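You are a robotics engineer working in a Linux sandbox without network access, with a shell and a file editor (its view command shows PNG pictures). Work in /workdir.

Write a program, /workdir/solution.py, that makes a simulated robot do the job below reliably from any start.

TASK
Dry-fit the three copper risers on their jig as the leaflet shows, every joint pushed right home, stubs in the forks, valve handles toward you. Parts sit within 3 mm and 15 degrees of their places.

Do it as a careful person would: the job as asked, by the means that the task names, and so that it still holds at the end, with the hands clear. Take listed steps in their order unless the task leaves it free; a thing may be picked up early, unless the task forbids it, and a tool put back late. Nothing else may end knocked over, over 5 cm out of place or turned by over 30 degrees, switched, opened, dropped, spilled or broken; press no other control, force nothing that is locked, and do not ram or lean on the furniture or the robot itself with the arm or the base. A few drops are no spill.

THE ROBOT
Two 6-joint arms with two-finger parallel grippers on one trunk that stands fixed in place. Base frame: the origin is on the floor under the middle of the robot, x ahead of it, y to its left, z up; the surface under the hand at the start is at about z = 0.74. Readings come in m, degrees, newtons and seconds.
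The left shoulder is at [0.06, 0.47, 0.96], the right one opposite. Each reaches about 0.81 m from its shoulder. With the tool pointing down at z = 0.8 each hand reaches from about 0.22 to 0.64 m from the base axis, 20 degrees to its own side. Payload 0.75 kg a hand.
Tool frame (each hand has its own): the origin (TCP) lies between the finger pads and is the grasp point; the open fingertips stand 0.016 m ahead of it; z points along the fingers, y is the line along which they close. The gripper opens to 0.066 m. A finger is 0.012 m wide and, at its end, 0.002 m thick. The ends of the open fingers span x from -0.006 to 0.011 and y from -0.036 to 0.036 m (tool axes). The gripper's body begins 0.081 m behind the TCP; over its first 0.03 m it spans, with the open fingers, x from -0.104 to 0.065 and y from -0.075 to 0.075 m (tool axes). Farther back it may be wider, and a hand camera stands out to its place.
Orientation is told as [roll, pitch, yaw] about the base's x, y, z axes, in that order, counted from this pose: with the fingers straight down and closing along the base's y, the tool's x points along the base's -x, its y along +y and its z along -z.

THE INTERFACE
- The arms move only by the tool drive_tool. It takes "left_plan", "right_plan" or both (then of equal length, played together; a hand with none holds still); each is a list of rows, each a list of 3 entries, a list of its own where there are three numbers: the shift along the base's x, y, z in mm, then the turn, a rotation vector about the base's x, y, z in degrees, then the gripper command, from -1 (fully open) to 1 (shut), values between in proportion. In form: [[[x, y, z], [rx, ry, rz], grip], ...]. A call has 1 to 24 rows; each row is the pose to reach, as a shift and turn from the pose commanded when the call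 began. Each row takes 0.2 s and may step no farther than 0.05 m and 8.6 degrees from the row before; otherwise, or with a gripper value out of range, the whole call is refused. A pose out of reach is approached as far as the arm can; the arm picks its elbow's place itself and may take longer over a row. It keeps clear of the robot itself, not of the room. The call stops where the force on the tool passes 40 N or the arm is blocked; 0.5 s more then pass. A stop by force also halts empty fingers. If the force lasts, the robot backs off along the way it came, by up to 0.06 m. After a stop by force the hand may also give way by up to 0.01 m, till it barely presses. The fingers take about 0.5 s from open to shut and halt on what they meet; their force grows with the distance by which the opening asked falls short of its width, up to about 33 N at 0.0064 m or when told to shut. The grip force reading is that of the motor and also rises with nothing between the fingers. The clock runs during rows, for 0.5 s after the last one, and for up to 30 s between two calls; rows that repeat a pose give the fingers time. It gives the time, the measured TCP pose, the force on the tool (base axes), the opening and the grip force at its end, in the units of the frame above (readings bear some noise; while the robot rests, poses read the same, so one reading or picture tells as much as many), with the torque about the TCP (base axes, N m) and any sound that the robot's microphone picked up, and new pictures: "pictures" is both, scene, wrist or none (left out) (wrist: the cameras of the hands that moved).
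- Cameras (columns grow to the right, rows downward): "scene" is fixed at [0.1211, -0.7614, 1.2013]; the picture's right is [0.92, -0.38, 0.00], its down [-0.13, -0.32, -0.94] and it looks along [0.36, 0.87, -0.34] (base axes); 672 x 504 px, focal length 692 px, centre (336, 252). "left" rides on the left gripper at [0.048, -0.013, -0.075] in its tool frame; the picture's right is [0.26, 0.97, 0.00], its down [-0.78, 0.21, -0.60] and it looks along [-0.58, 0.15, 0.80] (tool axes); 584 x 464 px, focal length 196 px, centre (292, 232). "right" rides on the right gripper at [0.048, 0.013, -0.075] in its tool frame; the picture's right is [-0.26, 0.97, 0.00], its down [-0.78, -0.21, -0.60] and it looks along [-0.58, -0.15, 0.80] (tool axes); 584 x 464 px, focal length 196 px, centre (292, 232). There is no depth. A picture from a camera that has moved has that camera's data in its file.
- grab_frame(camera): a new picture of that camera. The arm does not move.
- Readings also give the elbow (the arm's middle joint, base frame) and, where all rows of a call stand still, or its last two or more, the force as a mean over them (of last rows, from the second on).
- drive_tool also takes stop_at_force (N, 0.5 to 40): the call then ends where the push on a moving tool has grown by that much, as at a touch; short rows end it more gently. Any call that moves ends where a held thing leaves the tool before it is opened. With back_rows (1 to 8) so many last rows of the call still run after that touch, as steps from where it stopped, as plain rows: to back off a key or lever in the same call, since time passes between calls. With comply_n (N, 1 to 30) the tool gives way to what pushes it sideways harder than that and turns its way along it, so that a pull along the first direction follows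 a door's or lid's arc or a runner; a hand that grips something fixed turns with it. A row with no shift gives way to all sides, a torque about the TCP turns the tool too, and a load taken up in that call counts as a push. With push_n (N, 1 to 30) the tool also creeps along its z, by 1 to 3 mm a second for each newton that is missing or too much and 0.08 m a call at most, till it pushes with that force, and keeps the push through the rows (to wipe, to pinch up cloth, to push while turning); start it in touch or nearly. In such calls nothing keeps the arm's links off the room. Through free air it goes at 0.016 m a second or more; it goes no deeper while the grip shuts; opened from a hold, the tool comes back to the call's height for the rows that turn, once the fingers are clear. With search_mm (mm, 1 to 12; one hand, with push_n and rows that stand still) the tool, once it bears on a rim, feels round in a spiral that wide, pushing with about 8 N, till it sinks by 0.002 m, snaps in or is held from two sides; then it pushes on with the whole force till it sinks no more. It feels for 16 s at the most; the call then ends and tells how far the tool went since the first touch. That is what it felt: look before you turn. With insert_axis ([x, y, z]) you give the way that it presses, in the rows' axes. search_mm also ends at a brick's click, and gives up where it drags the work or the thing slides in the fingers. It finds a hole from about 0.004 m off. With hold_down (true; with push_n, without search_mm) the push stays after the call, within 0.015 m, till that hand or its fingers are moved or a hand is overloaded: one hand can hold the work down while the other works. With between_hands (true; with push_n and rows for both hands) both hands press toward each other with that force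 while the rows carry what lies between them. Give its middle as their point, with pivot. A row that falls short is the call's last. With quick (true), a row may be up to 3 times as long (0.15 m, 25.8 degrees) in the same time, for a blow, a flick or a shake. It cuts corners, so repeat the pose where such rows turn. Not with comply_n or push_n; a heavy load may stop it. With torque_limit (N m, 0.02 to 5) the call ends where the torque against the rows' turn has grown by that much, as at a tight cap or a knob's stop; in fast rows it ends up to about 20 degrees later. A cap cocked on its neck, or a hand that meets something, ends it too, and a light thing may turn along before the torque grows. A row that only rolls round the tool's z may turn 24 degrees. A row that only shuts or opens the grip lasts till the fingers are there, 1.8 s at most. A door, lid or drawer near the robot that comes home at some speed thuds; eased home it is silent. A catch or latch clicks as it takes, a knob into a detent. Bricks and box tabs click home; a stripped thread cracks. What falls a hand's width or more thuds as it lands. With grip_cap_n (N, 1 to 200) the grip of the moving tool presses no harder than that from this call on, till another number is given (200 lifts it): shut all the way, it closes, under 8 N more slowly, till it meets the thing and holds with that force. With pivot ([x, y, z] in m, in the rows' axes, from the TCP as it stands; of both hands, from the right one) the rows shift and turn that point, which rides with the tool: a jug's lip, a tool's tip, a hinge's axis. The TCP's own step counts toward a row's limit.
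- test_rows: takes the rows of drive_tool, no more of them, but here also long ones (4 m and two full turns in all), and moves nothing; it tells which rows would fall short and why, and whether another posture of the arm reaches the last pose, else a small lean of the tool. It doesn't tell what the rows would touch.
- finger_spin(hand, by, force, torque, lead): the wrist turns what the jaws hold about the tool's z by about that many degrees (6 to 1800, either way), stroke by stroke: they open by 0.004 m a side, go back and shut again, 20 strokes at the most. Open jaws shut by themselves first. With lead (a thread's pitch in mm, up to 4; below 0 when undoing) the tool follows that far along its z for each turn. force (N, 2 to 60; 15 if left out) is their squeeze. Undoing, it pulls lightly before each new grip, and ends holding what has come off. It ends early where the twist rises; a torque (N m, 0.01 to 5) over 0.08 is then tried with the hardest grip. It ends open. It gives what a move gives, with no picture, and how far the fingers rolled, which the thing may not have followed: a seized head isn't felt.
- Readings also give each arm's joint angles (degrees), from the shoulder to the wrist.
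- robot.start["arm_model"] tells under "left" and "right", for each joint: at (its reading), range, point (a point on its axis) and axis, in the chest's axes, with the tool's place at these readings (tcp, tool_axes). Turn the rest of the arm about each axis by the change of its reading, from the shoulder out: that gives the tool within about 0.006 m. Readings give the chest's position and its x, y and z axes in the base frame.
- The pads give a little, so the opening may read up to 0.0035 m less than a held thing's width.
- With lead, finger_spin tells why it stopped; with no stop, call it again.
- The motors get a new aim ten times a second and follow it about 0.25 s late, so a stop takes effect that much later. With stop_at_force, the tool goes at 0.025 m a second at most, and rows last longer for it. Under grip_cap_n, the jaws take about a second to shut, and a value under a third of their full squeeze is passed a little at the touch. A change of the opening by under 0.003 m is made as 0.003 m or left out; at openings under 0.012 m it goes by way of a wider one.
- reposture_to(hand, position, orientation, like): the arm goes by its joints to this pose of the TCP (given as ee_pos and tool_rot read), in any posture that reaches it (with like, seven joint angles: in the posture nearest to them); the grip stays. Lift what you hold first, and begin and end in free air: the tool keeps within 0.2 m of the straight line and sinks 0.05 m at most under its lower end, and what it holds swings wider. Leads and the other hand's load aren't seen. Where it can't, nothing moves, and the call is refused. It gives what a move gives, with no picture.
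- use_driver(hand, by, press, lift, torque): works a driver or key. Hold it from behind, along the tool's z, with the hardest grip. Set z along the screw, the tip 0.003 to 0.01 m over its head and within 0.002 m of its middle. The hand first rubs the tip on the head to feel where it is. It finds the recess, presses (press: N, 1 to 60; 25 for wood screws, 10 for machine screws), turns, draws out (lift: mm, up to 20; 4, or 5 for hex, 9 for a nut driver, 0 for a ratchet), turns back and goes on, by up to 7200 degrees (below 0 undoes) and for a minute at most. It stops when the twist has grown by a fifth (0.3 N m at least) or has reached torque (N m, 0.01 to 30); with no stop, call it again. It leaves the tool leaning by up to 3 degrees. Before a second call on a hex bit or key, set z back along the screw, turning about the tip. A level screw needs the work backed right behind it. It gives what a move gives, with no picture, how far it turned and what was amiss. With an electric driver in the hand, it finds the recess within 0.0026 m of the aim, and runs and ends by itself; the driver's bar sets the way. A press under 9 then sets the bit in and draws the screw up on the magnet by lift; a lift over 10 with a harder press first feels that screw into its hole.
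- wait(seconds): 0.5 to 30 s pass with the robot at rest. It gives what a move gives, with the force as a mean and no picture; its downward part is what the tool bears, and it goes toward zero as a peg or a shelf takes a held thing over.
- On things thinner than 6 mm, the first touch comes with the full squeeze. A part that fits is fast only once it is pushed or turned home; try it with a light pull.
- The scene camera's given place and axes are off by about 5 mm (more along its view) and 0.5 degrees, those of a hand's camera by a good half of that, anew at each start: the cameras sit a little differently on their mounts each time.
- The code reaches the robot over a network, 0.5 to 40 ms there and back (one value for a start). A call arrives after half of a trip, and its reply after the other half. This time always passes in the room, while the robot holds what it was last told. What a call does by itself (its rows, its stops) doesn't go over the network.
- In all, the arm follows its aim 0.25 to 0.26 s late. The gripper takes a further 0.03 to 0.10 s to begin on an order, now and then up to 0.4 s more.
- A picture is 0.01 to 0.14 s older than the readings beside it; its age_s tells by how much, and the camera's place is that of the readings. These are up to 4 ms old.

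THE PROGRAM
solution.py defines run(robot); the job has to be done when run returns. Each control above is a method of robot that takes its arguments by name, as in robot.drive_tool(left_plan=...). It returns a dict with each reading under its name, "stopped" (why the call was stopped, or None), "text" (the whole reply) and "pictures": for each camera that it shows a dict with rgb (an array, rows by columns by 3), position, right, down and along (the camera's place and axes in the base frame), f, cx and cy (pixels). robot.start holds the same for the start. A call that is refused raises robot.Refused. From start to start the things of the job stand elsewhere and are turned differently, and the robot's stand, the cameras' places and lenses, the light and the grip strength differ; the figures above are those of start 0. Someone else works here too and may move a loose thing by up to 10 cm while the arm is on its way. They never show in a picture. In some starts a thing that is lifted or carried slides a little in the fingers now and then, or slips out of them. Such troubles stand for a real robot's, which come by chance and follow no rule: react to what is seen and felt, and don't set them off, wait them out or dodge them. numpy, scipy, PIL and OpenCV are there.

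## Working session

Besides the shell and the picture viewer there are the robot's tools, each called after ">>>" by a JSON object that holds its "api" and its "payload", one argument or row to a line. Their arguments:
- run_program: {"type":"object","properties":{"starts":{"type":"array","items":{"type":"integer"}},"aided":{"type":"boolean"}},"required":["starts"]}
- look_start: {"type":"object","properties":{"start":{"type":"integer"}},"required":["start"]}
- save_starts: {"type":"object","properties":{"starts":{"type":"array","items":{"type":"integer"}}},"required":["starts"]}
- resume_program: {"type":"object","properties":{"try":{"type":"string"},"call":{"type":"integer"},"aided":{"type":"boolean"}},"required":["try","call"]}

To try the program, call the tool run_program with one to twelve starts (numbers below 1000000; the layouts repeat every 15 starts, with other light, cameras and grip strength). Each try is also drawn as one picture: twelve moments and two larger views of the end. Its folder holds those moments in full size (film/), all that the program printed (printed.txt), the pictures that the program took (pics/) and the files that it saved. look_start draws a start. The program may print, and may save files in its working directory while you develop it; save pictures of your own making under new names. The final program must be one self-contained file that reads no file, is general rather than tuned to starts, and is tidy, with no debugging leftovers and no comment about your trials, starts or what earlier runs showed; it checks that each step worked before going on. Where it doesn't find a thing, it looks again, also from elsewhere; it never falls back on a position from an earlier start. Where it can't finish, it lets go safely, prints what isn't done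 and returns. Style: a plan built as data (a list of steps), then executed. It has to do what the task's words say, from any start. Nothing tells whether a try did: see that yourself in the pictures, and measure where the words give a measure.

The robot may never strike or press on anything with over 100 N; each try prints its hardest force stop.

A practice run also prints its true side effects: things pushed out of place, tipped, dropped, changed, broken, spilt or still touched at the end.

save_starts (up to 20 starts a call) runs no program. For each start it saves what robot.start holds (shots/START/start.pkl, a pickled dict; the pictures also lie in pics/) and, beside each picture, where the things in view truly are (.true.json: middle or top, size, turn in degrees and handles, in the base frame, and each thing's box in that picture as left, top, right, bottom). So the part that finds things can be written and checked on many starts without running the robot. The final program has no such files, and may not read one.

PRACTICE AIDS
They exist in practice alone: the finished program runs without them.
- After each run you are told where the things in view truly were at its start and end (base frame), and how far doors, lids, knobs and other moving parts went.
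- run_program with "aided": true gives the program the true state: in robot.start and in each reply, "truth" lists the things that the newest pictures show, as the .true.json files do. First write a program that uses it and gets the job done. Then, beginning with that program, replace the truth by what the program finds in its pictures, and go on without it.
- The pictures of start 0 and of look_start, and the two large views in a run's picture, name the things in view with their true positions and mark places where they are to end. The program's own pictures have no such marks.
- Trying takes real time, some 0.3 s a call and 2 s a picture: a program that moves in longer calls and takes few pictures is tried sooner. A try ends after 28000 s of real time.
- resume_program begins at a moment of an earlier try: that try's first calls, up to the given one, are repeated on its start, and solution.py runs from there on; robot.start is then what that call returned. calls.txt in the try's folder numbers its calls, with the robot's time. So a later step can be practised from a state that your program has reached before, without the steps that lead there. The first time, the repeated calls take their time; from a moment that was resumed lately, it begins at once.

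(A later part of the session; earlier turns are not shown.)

```bash
cd /workdir && cat src/f_plan.py src/g_job.py
```

```text
# ---------------------------------------------------------------- planning

BERTHS = (28 * MM, 15 * MM, 15 * MM, 8 * MM)
GAPE = 11 * MM
BACK_OFF = 40 * MM
CLEARING, DETOUR = 9, 4


def route(arm, goal, things, berth):
    """Postures that lead to the goal and give the things a berth, found on a random road map; or None."""
    ends = np.array([arm.q, goal])
    tips, opening = arm.pose(ends)[:, :3, 3], max(arm.width, 0)
    leeway = clearance(arm.movers(ends, opening), things, berth) - 1.5 * MM

    def sound(q):
        need = (leeway + 0.15 * norm(arm.pose(q)[:, None, :3, 3] - tips)).min(1).clip(max=berth - 2 * MM)
        return clearance(arm.movers(q, opening), things, berth) >= need

    def between(a, b):
        travel = norm(np.diff(arm.pose(np.linspace(a, b, 6))[:, :3, 3], axis=0)).sum() + 0.12 * np.abs(b - a)[3:].max()
        return np.linspace(a, b, int(travel / (9 * MM)) + 2)[1:]

    @cache
    def is_open(*edge):
        return sound(between(*nodes[list(edge)])).all()

    nodes = ends
    if is_open(0, 1):
        return between(*ends)
    share = np.clip(RNG.uniform(-0.4, 1.4, (300, 1)), 0, 1)
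    share = np.clip(share + RNG.normal(size=(300, 6)) * share * (1 - share), 0, 1)
    T = arm.pose(ends[0] + share * (ends[1] - ends[0]))
    up, back, inward = RNG.uniform(-0.3, 1, (3, 300, 1)).clip(0) ** 2 * np.array([0.24, 0.14, 0.18])[:, None, None]
    nodes = arm.solve(shift(up * Z - back * T[:, :3, 2] + inward * unit(arm.shoulder - T[:, :3, 3]) * (1, 1, 0)) @ T)
    nodes = np.vstack([nodes[np.isfinite(strain(nodes)) & (up + back + inward > 15 * MM)[:, 0]], PARK])
    nodes = np.vstack([ends, nodes[sound(nodes)]])
    lengths = norm((nodes[:, None] - nodes) * (0.5, 0.5, 0.35, 0.15, 0.2, 0.1)) ** 2 + 0.08 ** 2
    for _ in range(120):
        previous, path = dijkstra(lengths, indices=1, return_predecessors=True)[1], [0]
        if previous[0] < 0:
            break
        while path[-1] != 1:
            path.append(previous[path[-1]])
        shut = [edge for edge in zip(path, path[1:]) if not is_open(*edge)]
        for a, b in shut:
            lengths[a, b] = lengths[b, a] = 0
            lengths[[a, b]] *= 1.1
        if not shut:
            legs = []
            while len(path) > 1:
                far = next(i for i in range(len(path) - 1, 0, -1) if is_open(path[0], path[i]))
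                legs.append(between(nodes[path[0]], nodes[path[far]]))
                path = path[far:]
            return np.vstack(legs)
    return None


class Station:
    """Where a part is taken or left: the poses it may have there, and the shifts by which it comes and goes.

    A pose may cost something, and may have a skew: the jaws then shut askew and swing the part round the hold.
    `fixed` things must not be touched; `movable` ones can be cleared away first, at a price.
    `snags` are arms and tool frames that have led to trouble. `care` prices a stretched arm, which moves less exactly.
    """

    def __init__(self, kind, poses, way, bench, fixed, movable, snags, costs=0.0, skews=0.0, care=0):
        self.kind, self.poses, self.way, self.bench, self.fixed, self.movable = kind, poses, way, bench, fixed, movable
        self.snags, self.care = snags, care
        self.costs, self.skews, self.tables = costs + np.zeros(len(poses)), skews + np.zeros(len(poses)), {}

    def tools(self, grasps, poses):
        """Tool frames and the jaws' openings, for pairs of grasp and pose numbers."""
        grasps, skews, poses = self.kind.grasps[grasps], self.skews[poses], self.poses[poses]
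        T = poses @ grasps.tool
        if skews.any():
            holds = placed(poses, grasps.middle)
            T = frame(turn(2, skews), holds) @ shift(-holds) @ T
        return T, (grasps.width + 11 * MM * np.abs(np.sin(skews))) / np.cos(skews) + GAPE

    def stops(self, grasps, poses):
        """The same on the whole way in and out."""
        T, openings = self.tools(grasps, poses)
        return (np.vstack([T @ shift(-back * BACK_OFF * Z) for back in (0, 0.4, 1)] + [shift(offset) @ T for offset in self.way]),
                np.concatenate([openings] * 3 + [self.kind.grasps.width[grasps]] * len(self.way)))

    @cached_property
    def pairs(self):
        """The pairs of grasp and pose that keep the hand off the bench, their tool frames and their costs."""
        upward = self.kind.grasps.tool[:, :3, 2] @ self.poses[:, 2, :3].T
        grasps, poses = np.nonzero(upward < 0.35)
        T, openings = self.tools(grasps, poses)
        height = lowest(inv(self.bench) @ T, openings)
        keep = height > 0
        return grasps[keep], poses[keep], T[keep], (self.costs[poses] + 2 * np.clip(1 - height / (4 * MM), 0, 1) ** 2)[keep]

    def table(self, arm):
        """Cost of each grasp at each pose, by reach alone at first, and which have been checked for room."""
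        if arm not in self.tables:
            grasps, poses, T, costs = self.pairs
            for tool in (tool for owner, tool in self.snags if owner is arm):
                costs = costs + 4 * np.exp(-(((T - tool)[:, :3] / (0.7, 0.7, 0.7, 40 * MM)) ** 2).sum((1, 2)))
            near = norm(T[:, :3, 3] - HAND * T[:, :3, 2] - arm.shoulder) < UPPER + FORE
            cost = np.full((len(self.kind.grasps), len(self.poses)), np.inf)
            q = arm.solve(T[near])
            cost[grasps[near], poses[near]] = costs[near] + strain(q) + self.care * (25 * DEG / (q[:, 2] - CRANK)) ** 2
            self.tables[arm] = cost, np.zeros(cost.shape, bool)
        return self.tables[arm]

    def check(self, arm, grasps):
        """Add the cost of the way and of tight room to the best poses of some grasps."""
        cost, checked = self.table(arm)
        grasps, poses = np.repeat(grasps, min(3, len(self.poses))), np.argsort(cost[grasps], 1, "stable")[:, :3].ravel()
        fresh = ~checked[grasps, poses] & np.isfinite(cost[grasps, poses])
        grasps, poses = grasps[fresh], poses[fresh]
        if fresh.any():
            T, openings = self.stops(grasps, poses)
            q = arm.solve(T)
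            strains, movers = strain(q).reshape(-1, len(grasps)), arm.movers(np.nan_to_num(q), openings, False)
            cost[grasps, poses] += strains.max(0) - strains[0] + 6 * np.clip(np.nan_to_num(
                np.ptp(q.reshape(-1, len(grasps), 6), axis=0).max(1)) - 35 * DEG, 0, None)
            for things, least, price in ((self.fixed, -2 * MM, np.inf), (self.movable, MM, CLEARING)):
                room = clearance(movers, things, 7 * MM).reshape(-1, len(grasps)).min(0)
                cost[grasps, poses] += np.where(room > least, 5 * (1 - room / (7 * MM)) ** 3, price)
            checked[grasps, poses] = True


class Visit:
    """A hand's call at a station: the part's pose, the tool's frame, the jaws' opening, its sweep and what lies in it."""

    def __init__(self, station, arm, grasp, pose):
        pair = np.array([grasp]), np.array([pose])
        (self.tool,), (self.opening,) = station.tools(*pair)
        T, openings = station.stops(*pair)
        movers = arm.movers(arm.solve(T), openings, False)
        self.pose, self.way = station.poses[pose], station.way
        self.sweep = np.vstack([placed(frames[:, None], shape.bunches.mean(1)).reshape(-1, 3) for shape, frames in movers])
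        self.blockers = [thing for thing in station.movable if clearance(movers, [thing], 2 * MM).min() <= 1 * MM]


Move = namedtuple("Move", "cost arm grasp visits")


def bound(arms, stations, merit):
    return min((merit + sum(station.table(arm)[0].min(1) for station in stations)).min() for arm in arms)


def choose_grasp(arms, stations, merit, limit=np.inf):
    """The cheapest arm and grasp that serve all the stations, if cheaper than the limit."""
    best = None
    for arm in sorted(arms, key=lambda arm: bound([arm], stations, merit)):
        tables = [station.table(arm) for station in stations]
        while True:
            total = merit + sum(cost.min(1) for cost, _ in tables)
            order = np.argsort(total)[:min(16, (total < limit).sum())]
            if not len(order):
                break
            grasp = order[0]
            poses = [cost[grasp].argmin() for cost, _ in tables]
            unchecked = [station for station, (_, checked), pose in zip(stations, tables, poses) if not checked[grasp, pose]]
            if not unchecked:
                visits = [Visit(station, arm, grasp, pose) for station, pose in zip(stations, poses)]
                limit, best = total[grasp], Move(total[grasp], arm, grasp, visits)
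                break
            unchecked[0].check(arm, order)
    return best


def viewpoints(arm, probes, things, screens, taste, distances, count=50000):
    """Postures from which the camera sees the probes well, the best first. `taste` prices the directions toward the eye."""
    spot, lens = probes.mean(0), twisted(arm.lens, arm.mount)
    way, far = unit(RNG.normal(size=(count, 3))), np.exp(RNG.uniform(*np.log(distances), count))
    eyes = spot + way * far[:, None]
    R = leaning(*RNG.uniform((-180, 0, -180), (180, 105, 180), (count, 3)).T * DEG)
    sight = lens[:3, :3] @ unit(np.c_[RNG.uniform(-0.8, 0.8, count), RNG.uniform(-0.8, 0.2, count), np.ones(count)]).T
    R = swing((R @ sight.T[..., None])[..., 0], -way) @ R
    T = frame(R, eyes - R @ lens[:3, 3])
    q = arm.solve(T)
    cost = strain(q) + taste(way) + (far / distances[0]) ** 2 + 0.15 * norm(np.nan_to_num(q) - arm.q)
    order, found = np.argsort(cost)[:np.isfinite(cost).sum()], []
    for batch in np.array_split(order[:2400], 16):
        if not len(batch) or len(found) > 3 and cost[batch[0]] > min(found)[0]:
            break
        room = clearance(arm.movers(q[batch], arm.width), things, 25 * MM)
        batch, room = batch[room > 10 * MM], room[room > 10 * MM]
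        local = placed(inv(T[batch])[:, None], probes)
        unseen = (hidden(probes + 0 * local, eyes[batch, None], screens) | hidden(local, lens[:3, 3], fingers(arm.width), 3 * MM)
                  | (np.abs(project(lens, 1, local)) > (1.3, 1.05)).any(-1))
        found += zip(cost[batch] + 8 * unseen.mean(1) + (1 - room / (25 * MM)) ** 2, batch)
    return [q[i] for _, i in sorted(found)[:4]]


# ---------------------------------------------------------------- the plan

class Step(namedtuple("Step", "part riser base")):
    """A part goes on a riser, into or onto its base."""

    @property
    def key(self):
        return self.riser, self.part

    @property
    def below(self):
        return self.riser, self.base

    def __str__(self):
        return f"{self.part} of the {self.riser} riser"


PLAN = [
    Step("medium tube", "cold", "flange"), Step("medium tube", "hot", "flange"), Step("medium tube", "return", "flange"),
    Step("tee", "cold", "medium tube"), Step("tee", "hot", "medium tube"), Step("elbow", "return", "medium tube"),
    Step("long tube", "cold", "tee"), Step("long tube", "hot", "tee"), Step("long tube", "return", "elbow"),
    Step("cap", "cold", "long tube"), Step("cap", "hot", "long tube"), Step("cap", "return", "long tube"),
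    Step("short tube", "cold", "tee"), Step("short tube", "hot", "tee"),
    Step("blue valve", "cold", "short tube"), Step("red valve", "hot", "short tube"),
    Step("arrester", "cold", "blue valve"), Step("arrester", "hot", "red valve"),
]

AGENDA = ([("survey",), ("make_room",)] + [("mount", step) for step in PLAN]
          + [("review", step) for step in PLAN if step.part in ("cap", "blue valve", "red valve", "arrester")])

# First views of the left hand (x, y, z in cm; azimuth, tilt, roll in degrees); the right hand mirrors them.
SURVEY = [(34, 18, 93, -30, 5, 0), (45, 27, 93, 20, 30, -60), (42, 14, 93, 5, 55, 0), (36, -2, 93, -20, 40, -40),
          (52, 8, 94, -15, 58, -150), (54, 22, 94, 10, 50, -160), (43, 2, 93, -55, 35, 120), (33, 8, 93, -50, 15, 90),
          (50, 8, 93, -85, 60, 0), (44, 0, 96, -75, 80, -20)]
# Stretches of the bench to look over, from the jig (mm), and the room that things not yet seen may take.
ZONES = [(-230, 290), (-210, 150), (-70, 140), (-40, 270), (70, 220), (60, 50), (40, -170), (-200, -170), (-190, 0)]
UNSEEN = Shape(box((200, 900), (-900, 900), (700, 860), False),
               Hull([(x, y, z) for x, z in ((560, 740), (900, 740), (900, 1100), (770, 1100)) for y in (-900, 900)], False))
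CLUTTER = Shape(box((-312, 200), (-400, 400), (-BOARD, 66), False))


def review_below(step):
    """The task of looking at the part that takes a step's part, unless that is a flange."""
    return [("review", other) for other in PLAN if other.key == step.below]


def is_level(T):
    return abs(T[2, 2]) < 0.5


def ring(radius, z=0):
    return turn(2, np.arange(6) * np.pi / 3)[:, :, 0] * radius + z * Z


# ---------------------------------------------------------------- knowing the bench

class Surveyor(Body):
    """Keeps the map: the fixtures, the loose parts, and the mounted ones with their places, by riser and name."""

    def __init__(self, robot):
        super().__init__(robot)
        self.fixtures, self.loose, self.mounted, self.places = [Thing("bench", UNSEEN, np.eye(4))], [], {}, {}
        self.confirmed, self.snags, self.errand = [], [], None

    def things(self, *but):
        return [thing for thing in [*self.fixtures, *self.mounted.values(), *self.loose] if thing not in but]

    def go(self, arm, *goals):
        """Move to the first of these postures to which there is a clear way; the narrower the way, the slower."""
        for berth, q in itertools.product(BERTHS, goals):
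            path = route(arm, q, self.things(arm.held) + self.other(arm).things(), berth)
            if path is not None:
                return self.move({arm: path}, berth + 4 * MM)
        raise NoWay(f"the {arm.name} arm finds no clear way")

    def park(self, *arms):
        """Bring arms to their rest. If one is hemmed in by the other, that goes first."""
        for arm in arms:
            if np.abs(arm.q - PARK).max() > 5 * DEG:
                try:
                    self.go(arm, PARK)
                except NoWay:
                    self.go(self.other(arm), PARK)
                    self.go(arm, PARK)

    def look(self, arm):
        return View(self.robot.grab_frame(camera=arm.name)["pictures"][arm.name], arm, self.other(arm))

    def photograph(self):
        """The first pictures, each time from a slightly different height."""
        self.move({arm: PARK for arm in self.arms})
        views, lift = [], RNG.uniform(0, 1.5)
        for arm in self.arms:
            for x, y, z, azimuth, tilt, roll in SURVEY:
                R = leaning(-arm.sign * azimuth * DEG, tilt * DEG, -arm.sign * roll * DEG)
                self.go(arm, arm.solve(frame(R, np.array([x, -arm.sign * y, z + lift]) / 100)))
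                views.append(self.look(arm))
            self.park(arm)
        return views

    def furnish(self, jig, points):
        self.jig, self.bench = Thing("jig", JIG, jig), jig @ shift(-BOARD * MM * Z)
        self.fixtures = [Thing("bench", BENCH, jig), self.jig, Thing("plinth", PLINTH, np.eye(4)),
                         Thing("leaflet", LEAFLET, find_leaflet(points, jig))]
        self.fixtures += [Thing("furniture", shape, jig) for shape in (RACK, CRADLE, *NEIGHBOURS)]
        for riser, place in FLANGES.items():
            self.places[riser, "flange"] = jig @ place
            self.mounted[riser, "flange"] = Thing("flange", FLANGE, self.places[riser, "flange"])
        for part, riser, base in PLAN:
            self.places[riser, part] = self.places[riser, base] @ outlet(base, part)
        self.landmarks = [self.jig, *self.mounted.values()]

    def missing(self):
        have = Counter(thing.name for thing in self.things())
        return list((Counter(step.part for step in PLAN) - have).elements())

    def scout(self, spots, slant):
        """Look down on spots of the bench, each from a direction taken by chance."""
        views, clutter = [], Thing("clutter", CLUTTER, self.jig.T)
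        self.fixtures.append(clutter)
        for spot in spots:
            arm, wish = self.left if spot[1] > 0 else self.right, unit(Z + slant * ring(1)[RNG.integers(6)])
            try:
                self.park(self.other(arm))
                self.go(arm, *viewpoints(arm, spot + ring(70 * MM), self.things(), self.things(clutter),
                                         lambda way: 8 * (1 - way @ wish), (0.16, 0.25)))
                views.append(self.look(arm))
            except Trouble:
                continue
        self.fixtures.remove(clutter)
        return views

    def search(self, views=(), near=None):
        """Find the missing parts: near a spot, if there is one to suspect, then all over the bench."""
        views, zones = list(views), apply(self.bench, np.c_[ZONES, np.full(len(ZONES), 10)] * MM)
        rounds = [(zones, 0.2, near is not None), (zones, 0.7, near is not None), (zones, 0.7, True)]
        if near is not None:
            rounds[1] = rounds[0]
            rounds[0] = (np.r_[near[:2], BENCH_HEIGHT + 10 * MM] + ring(50 * MM)[[0, 2, 3, 5]], 0.5, True)
        for spots, slant, anyhow in rounds:
            views += self.scout(spots, slant)
            chart = Chart(views, self.jig.T)
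            self.loose = [part for part in self.loose if not chart.lacks(part)]
            self.loose += find_parts(chart, self.missing(), self.things(), anyhow)
            if not self.missing():
                break
        self.park(*self.arms)

    def survey(self):
        views = self.photograph()
        points = calibrate(self.arms, views)
        self.furnish(find_jig(views), points)
        self.search(views)


# ---------------------------------------------------------------- choosing what to do

class Planner(Surveyor):
    """Finds grasps, and places on the bench to change them."""

    def station(self, part, poses, way, built, **options):
        fixed = self.fixtures[1:] + [thing for thing in built or self.mounted.values() if thing is not part]
        movable = [thing for thing in self.loose if thing is not part]
        return Station(part.shape, poses, way, self.bench, fixed, movable, self.snags, **options)

    def resting(self, part, T, built=None, skews=(0,)):
        """The station of a part that rests at T."""
        kind, spins = part.shape, np.zeros(1)
        poses = shift(max(-apply(inv(self.bench) @ T, kind.skin)[:, 2].min(), 0) * Z) @ T @ kind.likenesses
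        if kind.spins_freely(T):
            spins, skews = np.arange(0, 360, 10) * DEG, (0,)
        elif kind.round:
            spins = np.add.outer((0, 180), np.arange(-20, 21, 10) if len(skews) > 1 else (-10, 0, 10)).ravel() * DEG
            poses = poses @ frame(turn(2, np.arctan2(poses[:, 2, 1], poses[:, 2, 0])))
        poses = (poses[:, None] @ frame(turn(2, spins))).reshape(-1, 4, 4)
        poses, skews = np.tile(poses, (len(skews), 1, 1)), np.repeat(skews, len(poses)) * DEG
        stubs = [thing for thing in built or self.mounted.values() if is_level(thing.T)]
        roofed = clearance([(kind, shift(np.outer((30, 45), MM * Z)) @ T)], stubs, 20 * MM).min() < 15 * MM
        return self.station(part, poses, [8 * MM * Z] if roofed else [15 * MM * Z, 45 * MM * Z], built,
                            skews=skews, costs=7 * np.abs(skews) + 3 * roofed)

    def source(self, part, built=None):
        """The station of a loose part. A tube that lies far off may be taken askew where it has room to swing."""
        skews, others = [0], self.things(part)
        far = min(norm(part.middle - arm.shoulder) for arm in self.arms) > 0.64
        for skew in (-45, -30, -15, 15, 30, 45) if far and "tube" in part.name else ():
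            swung = Thing("", part.shape, frame(turn(2, 0.6 * skew * DEG), part.middle + 2 * MM * Z) @ shift(-part.middle) @ part.T)
            skews += [skew] * (not overlap(swung, others, 2 * MM))
        return self.resting(part, part.T, built, skews)

    def target(self, part, step, built=None):
        """The station at a step's joint. A stub comes down into its fork, and the jaws close level on what lies level."""
        place = self.places[step.key]
        poses = place @ frame(turn(2, np.arange(0, 360, 6) * DEG if part.shape.round else np.zeros(1)))
        axis, up = place[:3, 2] * MM, self.bench[:3, 2] * MM
        if not is_level(place):
            return self.station(part, poses, [-axis, 14 * axis, 28 * axis], built, care=4)
        way = [-6 * axis, 17 * axis, 18 * axis + 24 * up if step.part == "long tube" else 28 * axis]
        return self.station(part, poses, way, built, costs=(20 if step.part == "long tube" else 3) * poses[:, 2, 1] ** 2, care=4)

    def built_before(self, step):
        """The flanges and the parts that are to be in place before a step."""
        return self.landmarks[1:] + [Thing(name, KINDS[name], self.places[riser, name]) for name, riser, _ in PLAN[:PLAN.index(step)]]

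    def free_spots(self, part, shunned):
        """Roomy spots in front of the jig, off the sweep of the shunned visits: to the left, in the middle and to the right."""
        x, y = grid(np.arange(-270, -140, 10), np.arange(-220, 290, 10))
        spots = apply(self.bench, np.c_[x, y, 0 * x] * MM)
        room = np.min([thing.shape.distance(apply(inv(thing.T), spots + 5 * MM * Z)) for thing in self.things(part)[1:]]
                      + [norm((spots[:, None] + 40 * MM * Z - visit.sweep) * (1, 1, 0.6)).min(1) - 25 * MM for visit in shunned]
                      + [(x + 330) * MM], 0)
        merit = np.minimum(room, norm(part.shape.half) + 45 * MM) - 0.1 * np.abs(spots[:, 0] - 0.38)
        sides = np.digitize(spots[:, 1], (-0.06, 0.08)) + 9 * (room < norm(part.shape.half) + 8 * MM)
        return [spots[sides == side][merit[sides == side].argmax()] for side in range(3) if side in sides]

    def stages(self, part, built=None, shunned=()):
        """The stations where a part may be set down."""
        rests = part.shape.rests[:{"tee": 2, "elbow": 1}.get(part.name, 2 if abs(part.T[2, 2]) < 0.9 else 1)]
        return [self.resting(part, frame(self.bench[:3, :3] @ turn(2, yaw * DEG), spot) @ rest, built)
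                for spot in self.free_spots(part, shunned) for rest in rests
                for yaw in range(0, 1 if part.shape.spins_freely(rest) else 180 if "tube" in part.name else 360, 20)]

    def staging(self, part, step, limit=np.inf, shunned=()):
        """The best move that sets a part down where it can be taken for its step, or failing that, anywhere."""
        kind, built = part.shape, self.built_before(step)
        source, stages, target = self.source(part), self.stages(part, built, shunned), self.target(part, step, built)
        onward, best = [(target, kind.joining)] + ([] if limit < np.inf else [(None, 0)]), None
        if not choose_grasp(self.arms, [source], kind.carrying, limit):
            return None
        for goal, merit in onward:
            bounds = [bound(self.arms, [source, stage], kind.carrying) + (goal and bound(self.arms, [stage, goal], merit) or 0)
                      for stage in stages]
            for rank, i in enumerate(np.argsort(bounds)):
                if bounds[i] + 0.1 * rank < limit:
                    second = choose_grasp(self.arms, [stages[i], goal], merit, limit) if goal else Move(20, None, None, None)
                    first = second and choose_grasp(self.arms, [source, stages[i]], kind.carrying, limit - second.cost)
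                    if first:
                        best = first._replace(cost=first.cost + second.cost)
                        limit = best.cost
            if best:
                return best
        return None

    def next_move(self, step):
        """The part to take for a step, the move, and whether that move goes to the joint."""
        parts = [part for part in self.loose if part.name == step.part]
        if not parts:
            raise Missing(f"no {step.part} is to be found")
        target, best, limit = self.target(parts[0], step), None, np.inf
        for part in parts:
            target = self.target(part, step) if self.crowds_jig(part) or self.crowds_jig(parts[0]) else target
            move = choose_grasp(self.arms, [self.source(part), target], part.shape.joining, limit)
            if move:
                best, limit = (part, move, True), move.cost
        ideal = choose_grasp(self.arms, [target], parts[0].shape.joining)
        if not ideal:
            raise Trouble(f"no hand can reach the {step.riser} riser with a {step.part}")
        for part in parts:
            move = limit - DETOUR > ideal.cost + 1.5 and self.staging(part, step, limit - DETOUR)
            if move:
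                best, limit = (part, move, False), move.cost + DETOUR
        if not best:
            raise Trouble(f"no hand can take a {step.part}")
        return best

    def crowds_jig(self, part):
        x, y, _ = apply(inv(self.jig.T), part.middle)
        return x > -0.14 and abs(y) < 0.3

    def last_use(self, part):
        return [step for step in PLAN if step.part == part.name][-1]

    def shut_in(self, part):
        """Whether the risers will make a part much harder to take by the time it is needed."""
        now, later = (choose_grasp(self.arms, [self.source(part, built)], part.shape.carrying)
                      for built in (None, self.built_before(self.last_use(part))))
        return bool(now) and (not later or later.cost > now.cost + 2)
```

```bash
cd /workdir && cat src/d_vision.py src/e_survey.py
```

```text
# ---------------------------------------------------------------- pictures

CELL, GRAIN = 2.5 * MM, 0.45 * MM
TONES = np.float32([[0.2, 1.6, 0.5], [0.2, -1.6, 0.5], [0.2, 0, -1]])


def project(T, focus, points):
    """Where a camera at T sees points, in pixels from the picture's centre."""
    local = placed(inv(T), points)
    return focus * local[..., :2] / np.maximum(local[..., 2:], 1e-4)


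def sample(image, pixels):
    flat = pixels.reshape(-1, 2).astype(np.float32)
    padded = np.pad(flat, ((0, -len(flat) % 1024), (0, 0))).reshape(-1, 1024, 2)
    values = cv2.remap(image, padded, None, cv2.INTER_LINEAR, borderMode=cv2.BORDER_REPLICATE)
    return values.reshape(-1, *image.shape[2:])[:len(flat)].reshape(pixels.shape[:-1] + image.shape[2:])


class View:
    """A hand camera's picture, where it was taken from, and the parts of the robot that stood in it."""

    def __init__(self, picture, arm, other):
        self.rgb, self.focus, self.centre = picture["rgb"], picture["f"], np.array([picture["cx"], picture["cy"]]) - 0.5
        self.arm, self.counted, self.T = arm, arm.counted, arm.camera()
        self.screens = arm.things()[1:3] + other.things()

    @cached_property
    def colours(self):
        return cv2.GaussianBlur(self.rgb.astype(np.float32), (0, 0), 0.6) + 20

    @property
    def tones(self):
        return np.log(self.colours) @ TONES

    @property
    def eye(self):
        return self.T[:3, 3]

    def pixels(self, points):
        return project(self.T, self.focus, points) + self.centre

    def frames(self, points):
        return (np.abs(project(self.T, self.focus, points)) < self.centre - 4).all(-1)

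    def covered(self, things):
        """The pixels that show these things."""
        mask = np.zeros(self.rgb.shape[:2], np.uint8)
        for thing in things:
            for solid in thing.shape.solids:
                corners = apply(thing.T, solid.corners)
                if (apply(inv(self.T), corners)[:, 2] > 5 * MM).all():
                    cv2.fillConvexPoly(mask, cv2.convexHull(self.pixels(corners).clip(-3e4, 3e4).astype(np.int32)), 1)
        return mask

    @cached_property
    def unscreened(self):
        return 1 - cv2.dilate(self.covered(self.screens), np.ones((7, 7)))

    def like_most(self, mask, near, far):
        """How much each pixel is like the usual colour within a mask."""
        if mask.sum() < 200:
            return np.zeros(mask.shape, np.float32)
        tones = self.tones
        apart = norm((tones - np.median(tones[mask][::7], axis=0)) * np.float32([0.2, 1, 1]))
        return np.clip((far - apart) / (far - near), 0, 1) * self.unscreened

    def from_above(self, image, T, size):
        """An image of this view, thrown on a chart of `size` cells in the xy plane of T."""
        K = np.array([[self.focus, 0, self.centre[0]], [0, self.focus, self.centre[1]], [0, 0, 1]])
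        H = K @ (inv(self.T) @ T)[:3, [1, 0, 3]] * (CELL, CELL, 1)
        ahead = H[2, 0] * np.arange(size[1]) + H[2, 1] * np.arange(size[0])[:, None] + H[2, 2] > 0.02
        return ahead * cv2.warpPerspective(np.float32(image), H, size[::-1], flags=cv2.INTER_LINEAR | cv2.WARP_INVERSE_MAP)

    def edges(self, thing, things, reach, step):
        """Search across a thing's visible outline, in steps of a pixel or, close up, of GRAIN.

        Gives the outline's points, their steps per metre, and the offsets and strengths of the edges near them.
        """
        points, directions = thing.shape.outline(thing.T, self.eye, step)
        seen = self.frames(points)
        for screens, grow in (([thing], -0.25 * MM), (self.screens, 1.5 * MM), ([t for t in things if t is not thing], 0)):
            if seen.any():
                seen[seen] = ~hidden(points[seen], self.eye, screens, grow)
        if seen.sum() < 3:
            return None
        points, at = points[seen], self.pixels(points[seen])
        along = unit(self.pixels(points + 1e-4 * directions[seen]) - at)
        across = along[:, ::-1] * (1, -1)
        gain = np.stack([((self.pixels(points + 1e-4 * e) - at) * across).sum(1) / 1e-4 for e in np.eye(3)], 1)
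        coarse = np.maximum(norm(gain) * GRAIN, 1)[:, None]
        steps, across, gain = np.arange(-reach - 1, reach + 1.25, 0.5), across * coarse, gain / coarse
        line = at[:, None] + steps[:, None] * across[:, None]
        colours = sum(sample(self.colours, line + k * along[:, None]) for k in (-1, 0, 1)) / 3
        slope = norm((colours[:, 2:] - colours[:, :-2]) / uniform_filter1d(colours, 17, 1, mode="nearest")[:, 1:-1] @ TONES)
        before, here, after = slope[:, :-2], slope[:, 1:-1], slope[:, 2:]
        peak = (here >= before) & (here > after)
        offsets = steps[2:-2] + peak * 0.25 * (before - after) / np.minimum(before - 2 * here + after, -1e-6)
        return points, gain, offsets, peak * here ** 2 / (here ** 2 + 0.06 ** 2)


def spread(axes, mm, degrees, lever=(0, 0, 0)):
    """Root of a frame's covariance: shifts along and turns about the axes, through a point at `lever` from it."""
    root = block_diag(axes * np.multiply(mm, MM), axes * np.multiply(degrees, DEG))
    root[:3, 3:] = np.cross(lever, root[3:, 3:].T).T
    return root


def fit(views, things, loose, landmarks=(), shaky=(1, 0.25), reach=15):
    """Move the loose things (each with its spread), and the views a little, till outlines lie on edges.

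    Tells for each loose thing the share of its outline that was found.
    """
    movers = list(loose) + views
    roots = list(loose.values()) + [spread(np.eye(3), *shaky)] * len(views)
    starts, state = [m.T for m in movers], np.zeros(6 * len(movers))
    slots = {m: slice(6 * i, 6 * i + 6) for i, m in enumerate(movers)}
    for span in (reach, 4):
        rows = []
        for view, thing in itertools.product(views, [*loose, *landmarks]):
            found = view.edges(thing, things, span, (1.5 if thing in loose else 4) * MM)
            if found:
                points, gain, offsets, weights = found
                J = np.zeros((len(points), len(state)))
                for m, sign in ((view, -1), (thing, 1)):
                    if m in slots:
                        J[:, slots[m]] = sign * np.c_[gain, np.cross(points - m.T[:3, 3], gain)] @ roots[movers.index(m)]
                rows.append((J, offsets, weights, np.full(len(J), movers.index(thing) if thing in loose else -1), [view] * len(J)))
        if not rows:
            return dict.fromkeys(loose, 0)
        J, offsets, weights, owner, seer = map(np.concatenate, zip(*rows))

        def relax(step, use, part, blurs):
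            j, o, w, step = J[use], offsets[use], weights[use], step.copy()
            for blur in blurs:
                misses = o - (j @ step)[:, None]
                pull = w * np.exp(-0.5 * (misses / blur) ** 2)
                total = pull.sum(1)
                scaled = j[:, part].T * (0.5 / (total + 0.2))
                H = (scaled * total) @ j[:, part] + np.eye(len(scaled))
                step[part] += np.linalg.solve(H, scaled @ (pull * misses).sum(1) - (state + step)[part])
            return np.log1p(5 * total.clip(max=1)).sum() - ((state + step)[part] ** 2).sum(), step, total

        step = relax(0 * state, owner < 0, slice(None), (2, 2, 1.5, 1.5, 1, 1) if span == reach else (1,))[1]
        for i, thing in enumerate(loose if span == reach else ()):
            use, shifts = owner == i, np.arange(-span, span + 0.1, 0.25)
            use &= use.cumsum() % (use.sum() // 1000 + 1) == 0
            merit = np.log1p(5 * (weights[use, :, None] * np.exp(-0.3 * (offsets[use, :, None] - shifts) ** 2)).max(1))
            for trusted in (None, *views) if len(views) == 2 else (None,):
                j = J[use & (seer == trusted)][:, slots[thing]]
                guesses, scatter = np.tile(step, (1200, 1)), np.linalg.cholesky(np.linalg.inv(np.eye(6) + 0.1 * j.T @ j))
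                guesses[1:, slots[thing]] += 1.4 * RNG.normal(size=(1199, 6)) @ scatter.T
                at = np.clip(np.rint((guesses @ J[use].T + span) * 4), 0, len(shifts) - 1).astype(int)
                score = merit[np.arange(use.sum()), at].sum(1) - (guesses ** 2).sum(1)
                step = max((relax(guess, use, slots[thing], (1.5, 1.5, 1, 1, 0.8, 0.8, 0.8))
                            for guess in [step, *guesses[np.argsort(-score)[:8]]]), key=lambda result: result[0])[1]
        _, step, total = relax(step, owner > -2, slice(None), (1, 1, 0.8, 0.8, 0.7, 0.7))
        state = state + step
        for m, start, root in zip(movers, starts, roots):
            m.T = twisted(start, root @ state[slots[m]])
    return {thing: total[owner == i].clip(max=1).sum() / ((owner == i).sum() + 5) for i, thing in enumerate(loose)}


# ---------------------------------------------------------------- calibrating the arms

def match_features(views):
    """Features seen twice: the numbers of the two views, and the rays in their cameras' axes."""
    sift, found = cv2.SIFT_create(2500, contrastThreshold=0.02, enable_precise_upscale=True), []
    for view in views:
        grey = cv2.cvtColor(view.rgb, cv2.COLOR_RGB2GRAY)
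        dark = cv2.morphologyEx((grey < 0.45 * np.median(grey)).astype(np.uint8), cv2.MORPH_OPEN, np.ones((9, 9)))
        keys, marks = sift.detectAndCompute(grey, 1 - cv2.dilate(dark, np.ones((11, 11))))
        rays = np.c_[(np.array([key.pt for key in keys]) - view.centre) / view.focus, np.ones(len(keys))]
        found.append((unit(rays), np.sqrt(marks / marks.sum(1, keepdims=True))))
    pairs, rays = [], []
    for (a, (rays_a, marks_a)), (b, (rays_b, marks_b)) in itertools.combinations(enumerate(found), 2):
        alike, rows = marks_a @ marks_b.T, np.arange(len(marks_a))
        best = alike.argmax(1)
        first, mutual = alike[rows, best], alike.argmax(0)[best] == rows
        alike[rows, best] = 0
        sure = mutual & (1 - first < 0.5 * (1 - alike.max(1)))
        pairs.append(np.tile((a, b), (sure.sum(), 1)))
        rays.append(np.stack([rays_a[sure], rays_b[best[sure]]], 1))
    return np.vstack(pairs), np.vstack(rays)


def calibrate(arms, views):
    """Find the joints' offsets and the cameras' mounts that make matching rays meet. Gives the points where they do."""
    pairs, rays = match_features(views)
    scale = np.tile([2 * DEG] * 6 + [3 * MM] * 3 + [0.3 * DEG] * 3, 2)

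    def cast(state):
        for arm, values in zip(arms, (state * scale).reshape(2, 12)):
            arm.offset, arm.mount = values[:6], values[6:]
        for view in views:
            view.T = view.arm.camera(view.counted + view.arm.offset)
        T = np.array([view.T for view in views])[pairs]
        return T[..., :3, 3], np.einsum("nkij,nkj->nki", T[..., :3, :3], rays)

    def misses(state):
        eyes, ways = cast(state)
        normals = np.cross(unit(eyes[:, 1] - eyes[:, 0])[:, None], ways)
        return (normals[:, 0] * ways[:, 1]).sum(1) / norm(norm(normals))

    state, crowd = np.zeros(24), np.bincount(pairs @ (len(views), 1))[pairs @ (len(views), 1)]
    for blur in np.geomspace(3 * DEG, 0.1 * DEG, 14):
        miss = misses(state)
        J = np.stack([(misses(state + 1e-3 * e) - miss) / 1e-3 for e in np.eye(24)], 1)
        weighted = J.T / ((blur ** 2 + miss ** 2) ** 2 / blur ** 2 * (1 + crowd / 30))
        state -= np.linalg.solve(weighted @ J + np.eye(24), weighted @ miss + state)
    sound = np.abs(misses(state)) < 0.15 * DEG
    if sound.sum() < 500:
        raise Trouble("too few features match between the pictures")
    eyes, ways = (a[sound] for a in cast(state))
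    normal = np.cross(ways[:, 0], ways[:, 1])
    far = (np.cross(eyes[:, 1] - eyes[:, 0], ways[:, 1]) * normal).sum(1) / (normal * normal).sum(1)
    return (eyes[:, 0] + far[:, None] * ways[:, 0])[(norm(normal) > 0.2) & (far > 0.05)]


# ---------------------------------------------------------------- finding the furniture

def find_jig(views):
    """The jig's frame: first by its red, blue and green labels, then by its outline."""
    chart, size = shift((0.3, -0.4, BENCH_HEIGHT + BOARD * MM)), (200, 320)
    x, y, yaw = grid(np.arange(size[0]), np.arange(size[1]), np.arange(-20, 21, 4) * DEG)
    seen, score = sum(view.from_above(view.unscreened, chart, size) for view in views), 1
    for riser, tone, sign, least in (("hot", 1, 1, 0.8), ("cold", 2, -1, 0.25), ("return", 1, -1, 0.5)):
        share = sum(view.from_above((sign * view.tones[..., tone] > least) * view.unscreened, chart, size) for view in views)
        share = cv2.blur(share / (seen + 2), (19, 5)) - cv2.blur(share / (seen + 2), (31, 17))
        label = np.c_[y, x] + (turn(2, yaw) @ (-68, RISERS[riser], 0))[:, 1::-1] * MM / CELL
        score = score * sample(share, label).clip(0)
    best = score.argmax()
    jig = Thing("jig", JIG, chart @ frame(turn(2, yaw[best]), (x[best] * CELL, y[best] * CELL, 0)))
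    for doubt in (4, 2):
        share = fit(views, [jig], {jig: spread(np.eye(3), doubt, doubt / 8 * np.array([1, 1, 3]))}, shaky=(0.3, 0.08))[jig]
    if share < 0.4:
        raise Trouble("the jig is not to be seen")
    return jig.T


def wedge(foot, ys):
    """The room taken by a leaflet that leans back from a line on the bench."""
    return Hull([(foot + x, y, z) for x, z in ((0, -BOARD), (300, -BOARD), (300, 270), (166, 270)) for y in ys], False)


NEIGHBOURS += [Shape(wedge(102, (314, 800))), Shape(wedge(73, (-800, -280)))]
LEAFLET = Shape(wedge(-2, (-228, 228)))


def find_leaflet(points, jig):
    """The frame of the leaflet's foot, from the printed features behind the jig."""
    points = apply(inv(jig), points)
    points = points[(points[:, 0] > 0.04) & (np.abs(points[:, 1]) < 0.28) & (np.abs(points[:, 2] - 0.12) < 0.12)]
    points = points[::len(points) // 800 + 1]
    yaw, foot = grid(np.arange(-25, 25, 0.5) * DEG, np.arange(0.02, 0.3, 2 * MM))
    ahead = np.c_[np.cos(yaw), np.sin(yaw)] @ points[:, :2].T - (points[:, 2] + BOARD * MM) * np.tan(30 * DEG)
    near = np.abs(ahead - foot[:, None]) < 4 * MM
    best = near.sum(1).argmax()
    middle = np.percentile(points[near[best]] @ turn(2, yaw[best])[:, 1], (2, 98)).mean()
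    return jig @ frame(turn(2, yaw[best])) @ shift((foot[best], middle, 0))


# ---------------------------------------------------------------- finding the parts

SIZE, LAYER, LAYERS = (204, 284), 6 * MM, 17


def opaque(things):
    """The things whose shapes are true enough to tell what they hide."""
    return [thing for thing in things if thing.shape in (JIG, RACK, FLANGE, *KINDS.values())]


def on_bench(part, mm):
    """The spread of a part that rests on the bench."""
    return spread(np.eye(3), (mm, mm, 0.8), (0.5, 0.5, 0.1 if part.shape.spins_freely(part.T) else 6), part.middle - part.T[:3, 3])


class Chart:
    """How solid the space over the bench is: what shows as mat or wood from most sides is empty."""

    def __init__(self, views, jig):
        self.views, self.holes, self.T = views, jig @ RACK_HOLES, jig @ shift(np.array([-308, -320, -BOARD]) * MM)
        woods = [Thing("", Shape(shape.solids[0]), jig) for shape in (CRADLE, JIG, RACK)]
        tops = [wood.shape.solids[0].corners[:, 2].max() + BOARD * MM for wood in woods]
        empty, seen = np.zeros((2, LAYERS, *SIZE), np.float32)
        for view in views:
            masks, redness = [view.covered([wood]) for wood in woods], view.tones[..., 1] * view.unscreened
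            mat = view.like_most(redness < -0.15, 0.12, 0.27)
            wood = view.like_most((redness > 0.15) & np.any(masks, 0), 0.06, 0.15)
            grounds = list(itertools.accumulate([mat] + [wood * mask for mask in masks], np.maximum))
            for k, z in enumerate((np.arange(LAYERS) + 0.6) * LAYER):
                empty[k] += view.from_above(grounds[np.searchsorted(tops, z)], self.T @ shift(z * Z), SIZE)
                seen[k] += view.from_above(view.unscreened, self.T @ shift(z * Z), SIZE)
        self.solid = np.pad((np.exp(-5 * empty / (seen + 1)) - 0.4) * (seen > 1.5), ((0, 5), (0, 0), (0, 0)))

    def cells(self, thing, margin):
        """The cells within a margin of a thing."""
        corners = apply(inv(self.T) @ thing.T, np.vstack([s.corners for s in thing.shape.solids])) / (CELL, CELL, LAYER)
        x, y, k = grid(*[np.arange(max(int(low) - 2, 0), min(int(high) + 3, size))
                         for low, high, size in zip(corners.min(0), corners.max(0), (*SIZE, LAYERS))])
        inside = thing.shape.distance(apply(inv(thing.T) @ self.T, np.c_[x, y, k + 0.6] * (CELL, CELL, LAYER))) < margin
        return k[inside], x[inside], y[inside]

    def lacks(self, part):
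        values = self.solid[self.cells(part, -1.5 * MM)]
        return len(values) > 0 and values.mean() < -0.25

    def explain(self, things):
        """Leave out what is known, and list the spots where something else stands on a floor."""
        taken = np.zeros(self.solid.shape, bool)
        for thing in things:
            taken[self.cells(thing, 1.5 * MM)] = True
        self.unknown, floor = self.solid * ~taken, np.minimum(taken.argmin(0), 6)
        spots = np.take_along_axis(self.unknown, floor[None] + 1, 0)[0] > 0
        self.spots = np.c_[np.argwhere(spots), floor[spots]]

    def guesses(self, kind, rest, highest, count, tried):
        """The poses in which a resting part stands out best from its surroundings, with that contrast."""
        cells = np.stack(grid(np.arange(-24, 25), np.arange(-24, 25), np.arange(15)), 1)
        points = (cells + 0.6 * Z) * (CELL, CELL, LAYER)
        outside = kind.distance(apply(inv(rest), points))
        anchor = shift(-points[(outside < 0) & (cells[:, 2] == 1)].mean(0) * (1, 1, 0))
        core, shell = (RNG.permutation(points[mask])[:150] for mask in (outside < -MM, np.abs(outside - 5 * MM) < 2 * MM))
        weights = np.float32(np.r_[np.full(len(core), 1 / len(core)), np.full(len(shell), -1 / len(shell))])
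        turns = frame(turn(2, np.arange(0, 1 if kind.spins_freely(rest) else 360, 8) * DEG)) @ anchor
        spots, strides = self.spots[self.spots[:, 2] <= highest], np.array([SIZE[1], 1, SIZE[0] * SIZE[1]])
        steps = [np.rint(apply(T, np.vstack([core, shell])) / (CELL, CELL, LAYER) - 0.6 * Z).astype(int) for T in turns]
        scores = np.array([self.unknown.take((spots @ strides)[:, None] + step @ strides, mode="wrap") @ weights for step in steps])
        poses, scores = self.T @ shift(spots * (CELL, CELL, LAYER)) @ turns[scores.argmax(0)] @ rest, scores.max(0)
        middles = placed(poses, kind.middle)
        for middle in tried:
            scores[norm(middles - middle) < 6 * MM] = 0
        while count and scores.max(initial=0) > 0.05:
            best, count = scores.argmax(), count - 1
            tried.append(middles[best])
            yield poses[best], scores[best]
            scores[norm(middles - middles[best]) < (15 if kind.round else 8) * MM] = 0

    def outlined(self, part, things):
        """Fit a resting part in the views that show it best. Gives the share of its outline that was found."""
        points = apply(part.T, part.shape.skin[::len(part.shape.skin) // 12])
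        views = sorted(self.views, key=lambda view: -np.mean(
            view.frames(points) & ~hidden(points, view.eye, view.screens[:2] + things)) ** 2 / norm(view.eye - part.middle))
        return fit(views[:6], things, {part: on_bench(part, 2.5)}, shaky=(0.4, 0.1), reach=8)[part]

    def handle_colour(self, valve):
        points = apply(valve.T, valve.shape.solids[-1].surface(4 * MM))
        tones = np.log(np.vstack([sample(view.colours, view.pixels(points))[view.frames(points)] for view in self.views])) @ TONES
        return "red" if (tones[:, 1] > 0.9).sum() > (tones[:, 2] < -0.35).sum() else "blue"


def find_parts(chart, wanted, known, anyhow):
    """Look for parts by name: in their usual rests on the bench or in their holders, or else in any rest, on the jig too."""
    guesses, found, tried, screens = [], {}, {}, opaque(known)
    for effort in (3, 4, 6, 9):
        sure = [part for part, share in found.items() if share > 0.54]
        chart.explain(known + sure)
        for name in sorted(set(wanted)):
            kind, count = KINDS[name], wanted.count(name) - sum(part.name == name for part in sure)
            poses = [(hole, 0.7) for hole in chart.holes if name == "medium tube" and effort < 5]
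            for i, rest in enumerate(kind.rests if anyhow else kind.rests[:name != "medium tube"]):
                if count:
                    poses += chart.guesses(kind, rest, 4 if anyhow else 1, count + effort, tried.setdefault((name, i), []))
            for pose, contrast in poses:
                part = Thing(name, kind, pose)
                share = chart.outlined(part, screens + [other for other in found if not overlap(part, [other], 3 * MM)])
                solid = [thing for thing in known if thing.shape is not RACK or name != "medium tube"]
                if share > 0.42 + 0.08 * anyhow and not overlap(part, solid, 4 * MM):
                    if "valve" not in name or chart.handle_colour(part) in name:
                        guesses.append((share + 0.3 * contrast, part, share))
        found = {}
        for _, part, share in sorted(guesses, key=lambda guess: -guess[0]):
            if sum(other.name == part.name for other in found) < wanted.count(part.name) and not overlap(part, found, 3 * MM):
                found[part] = share
    return list(found)
```

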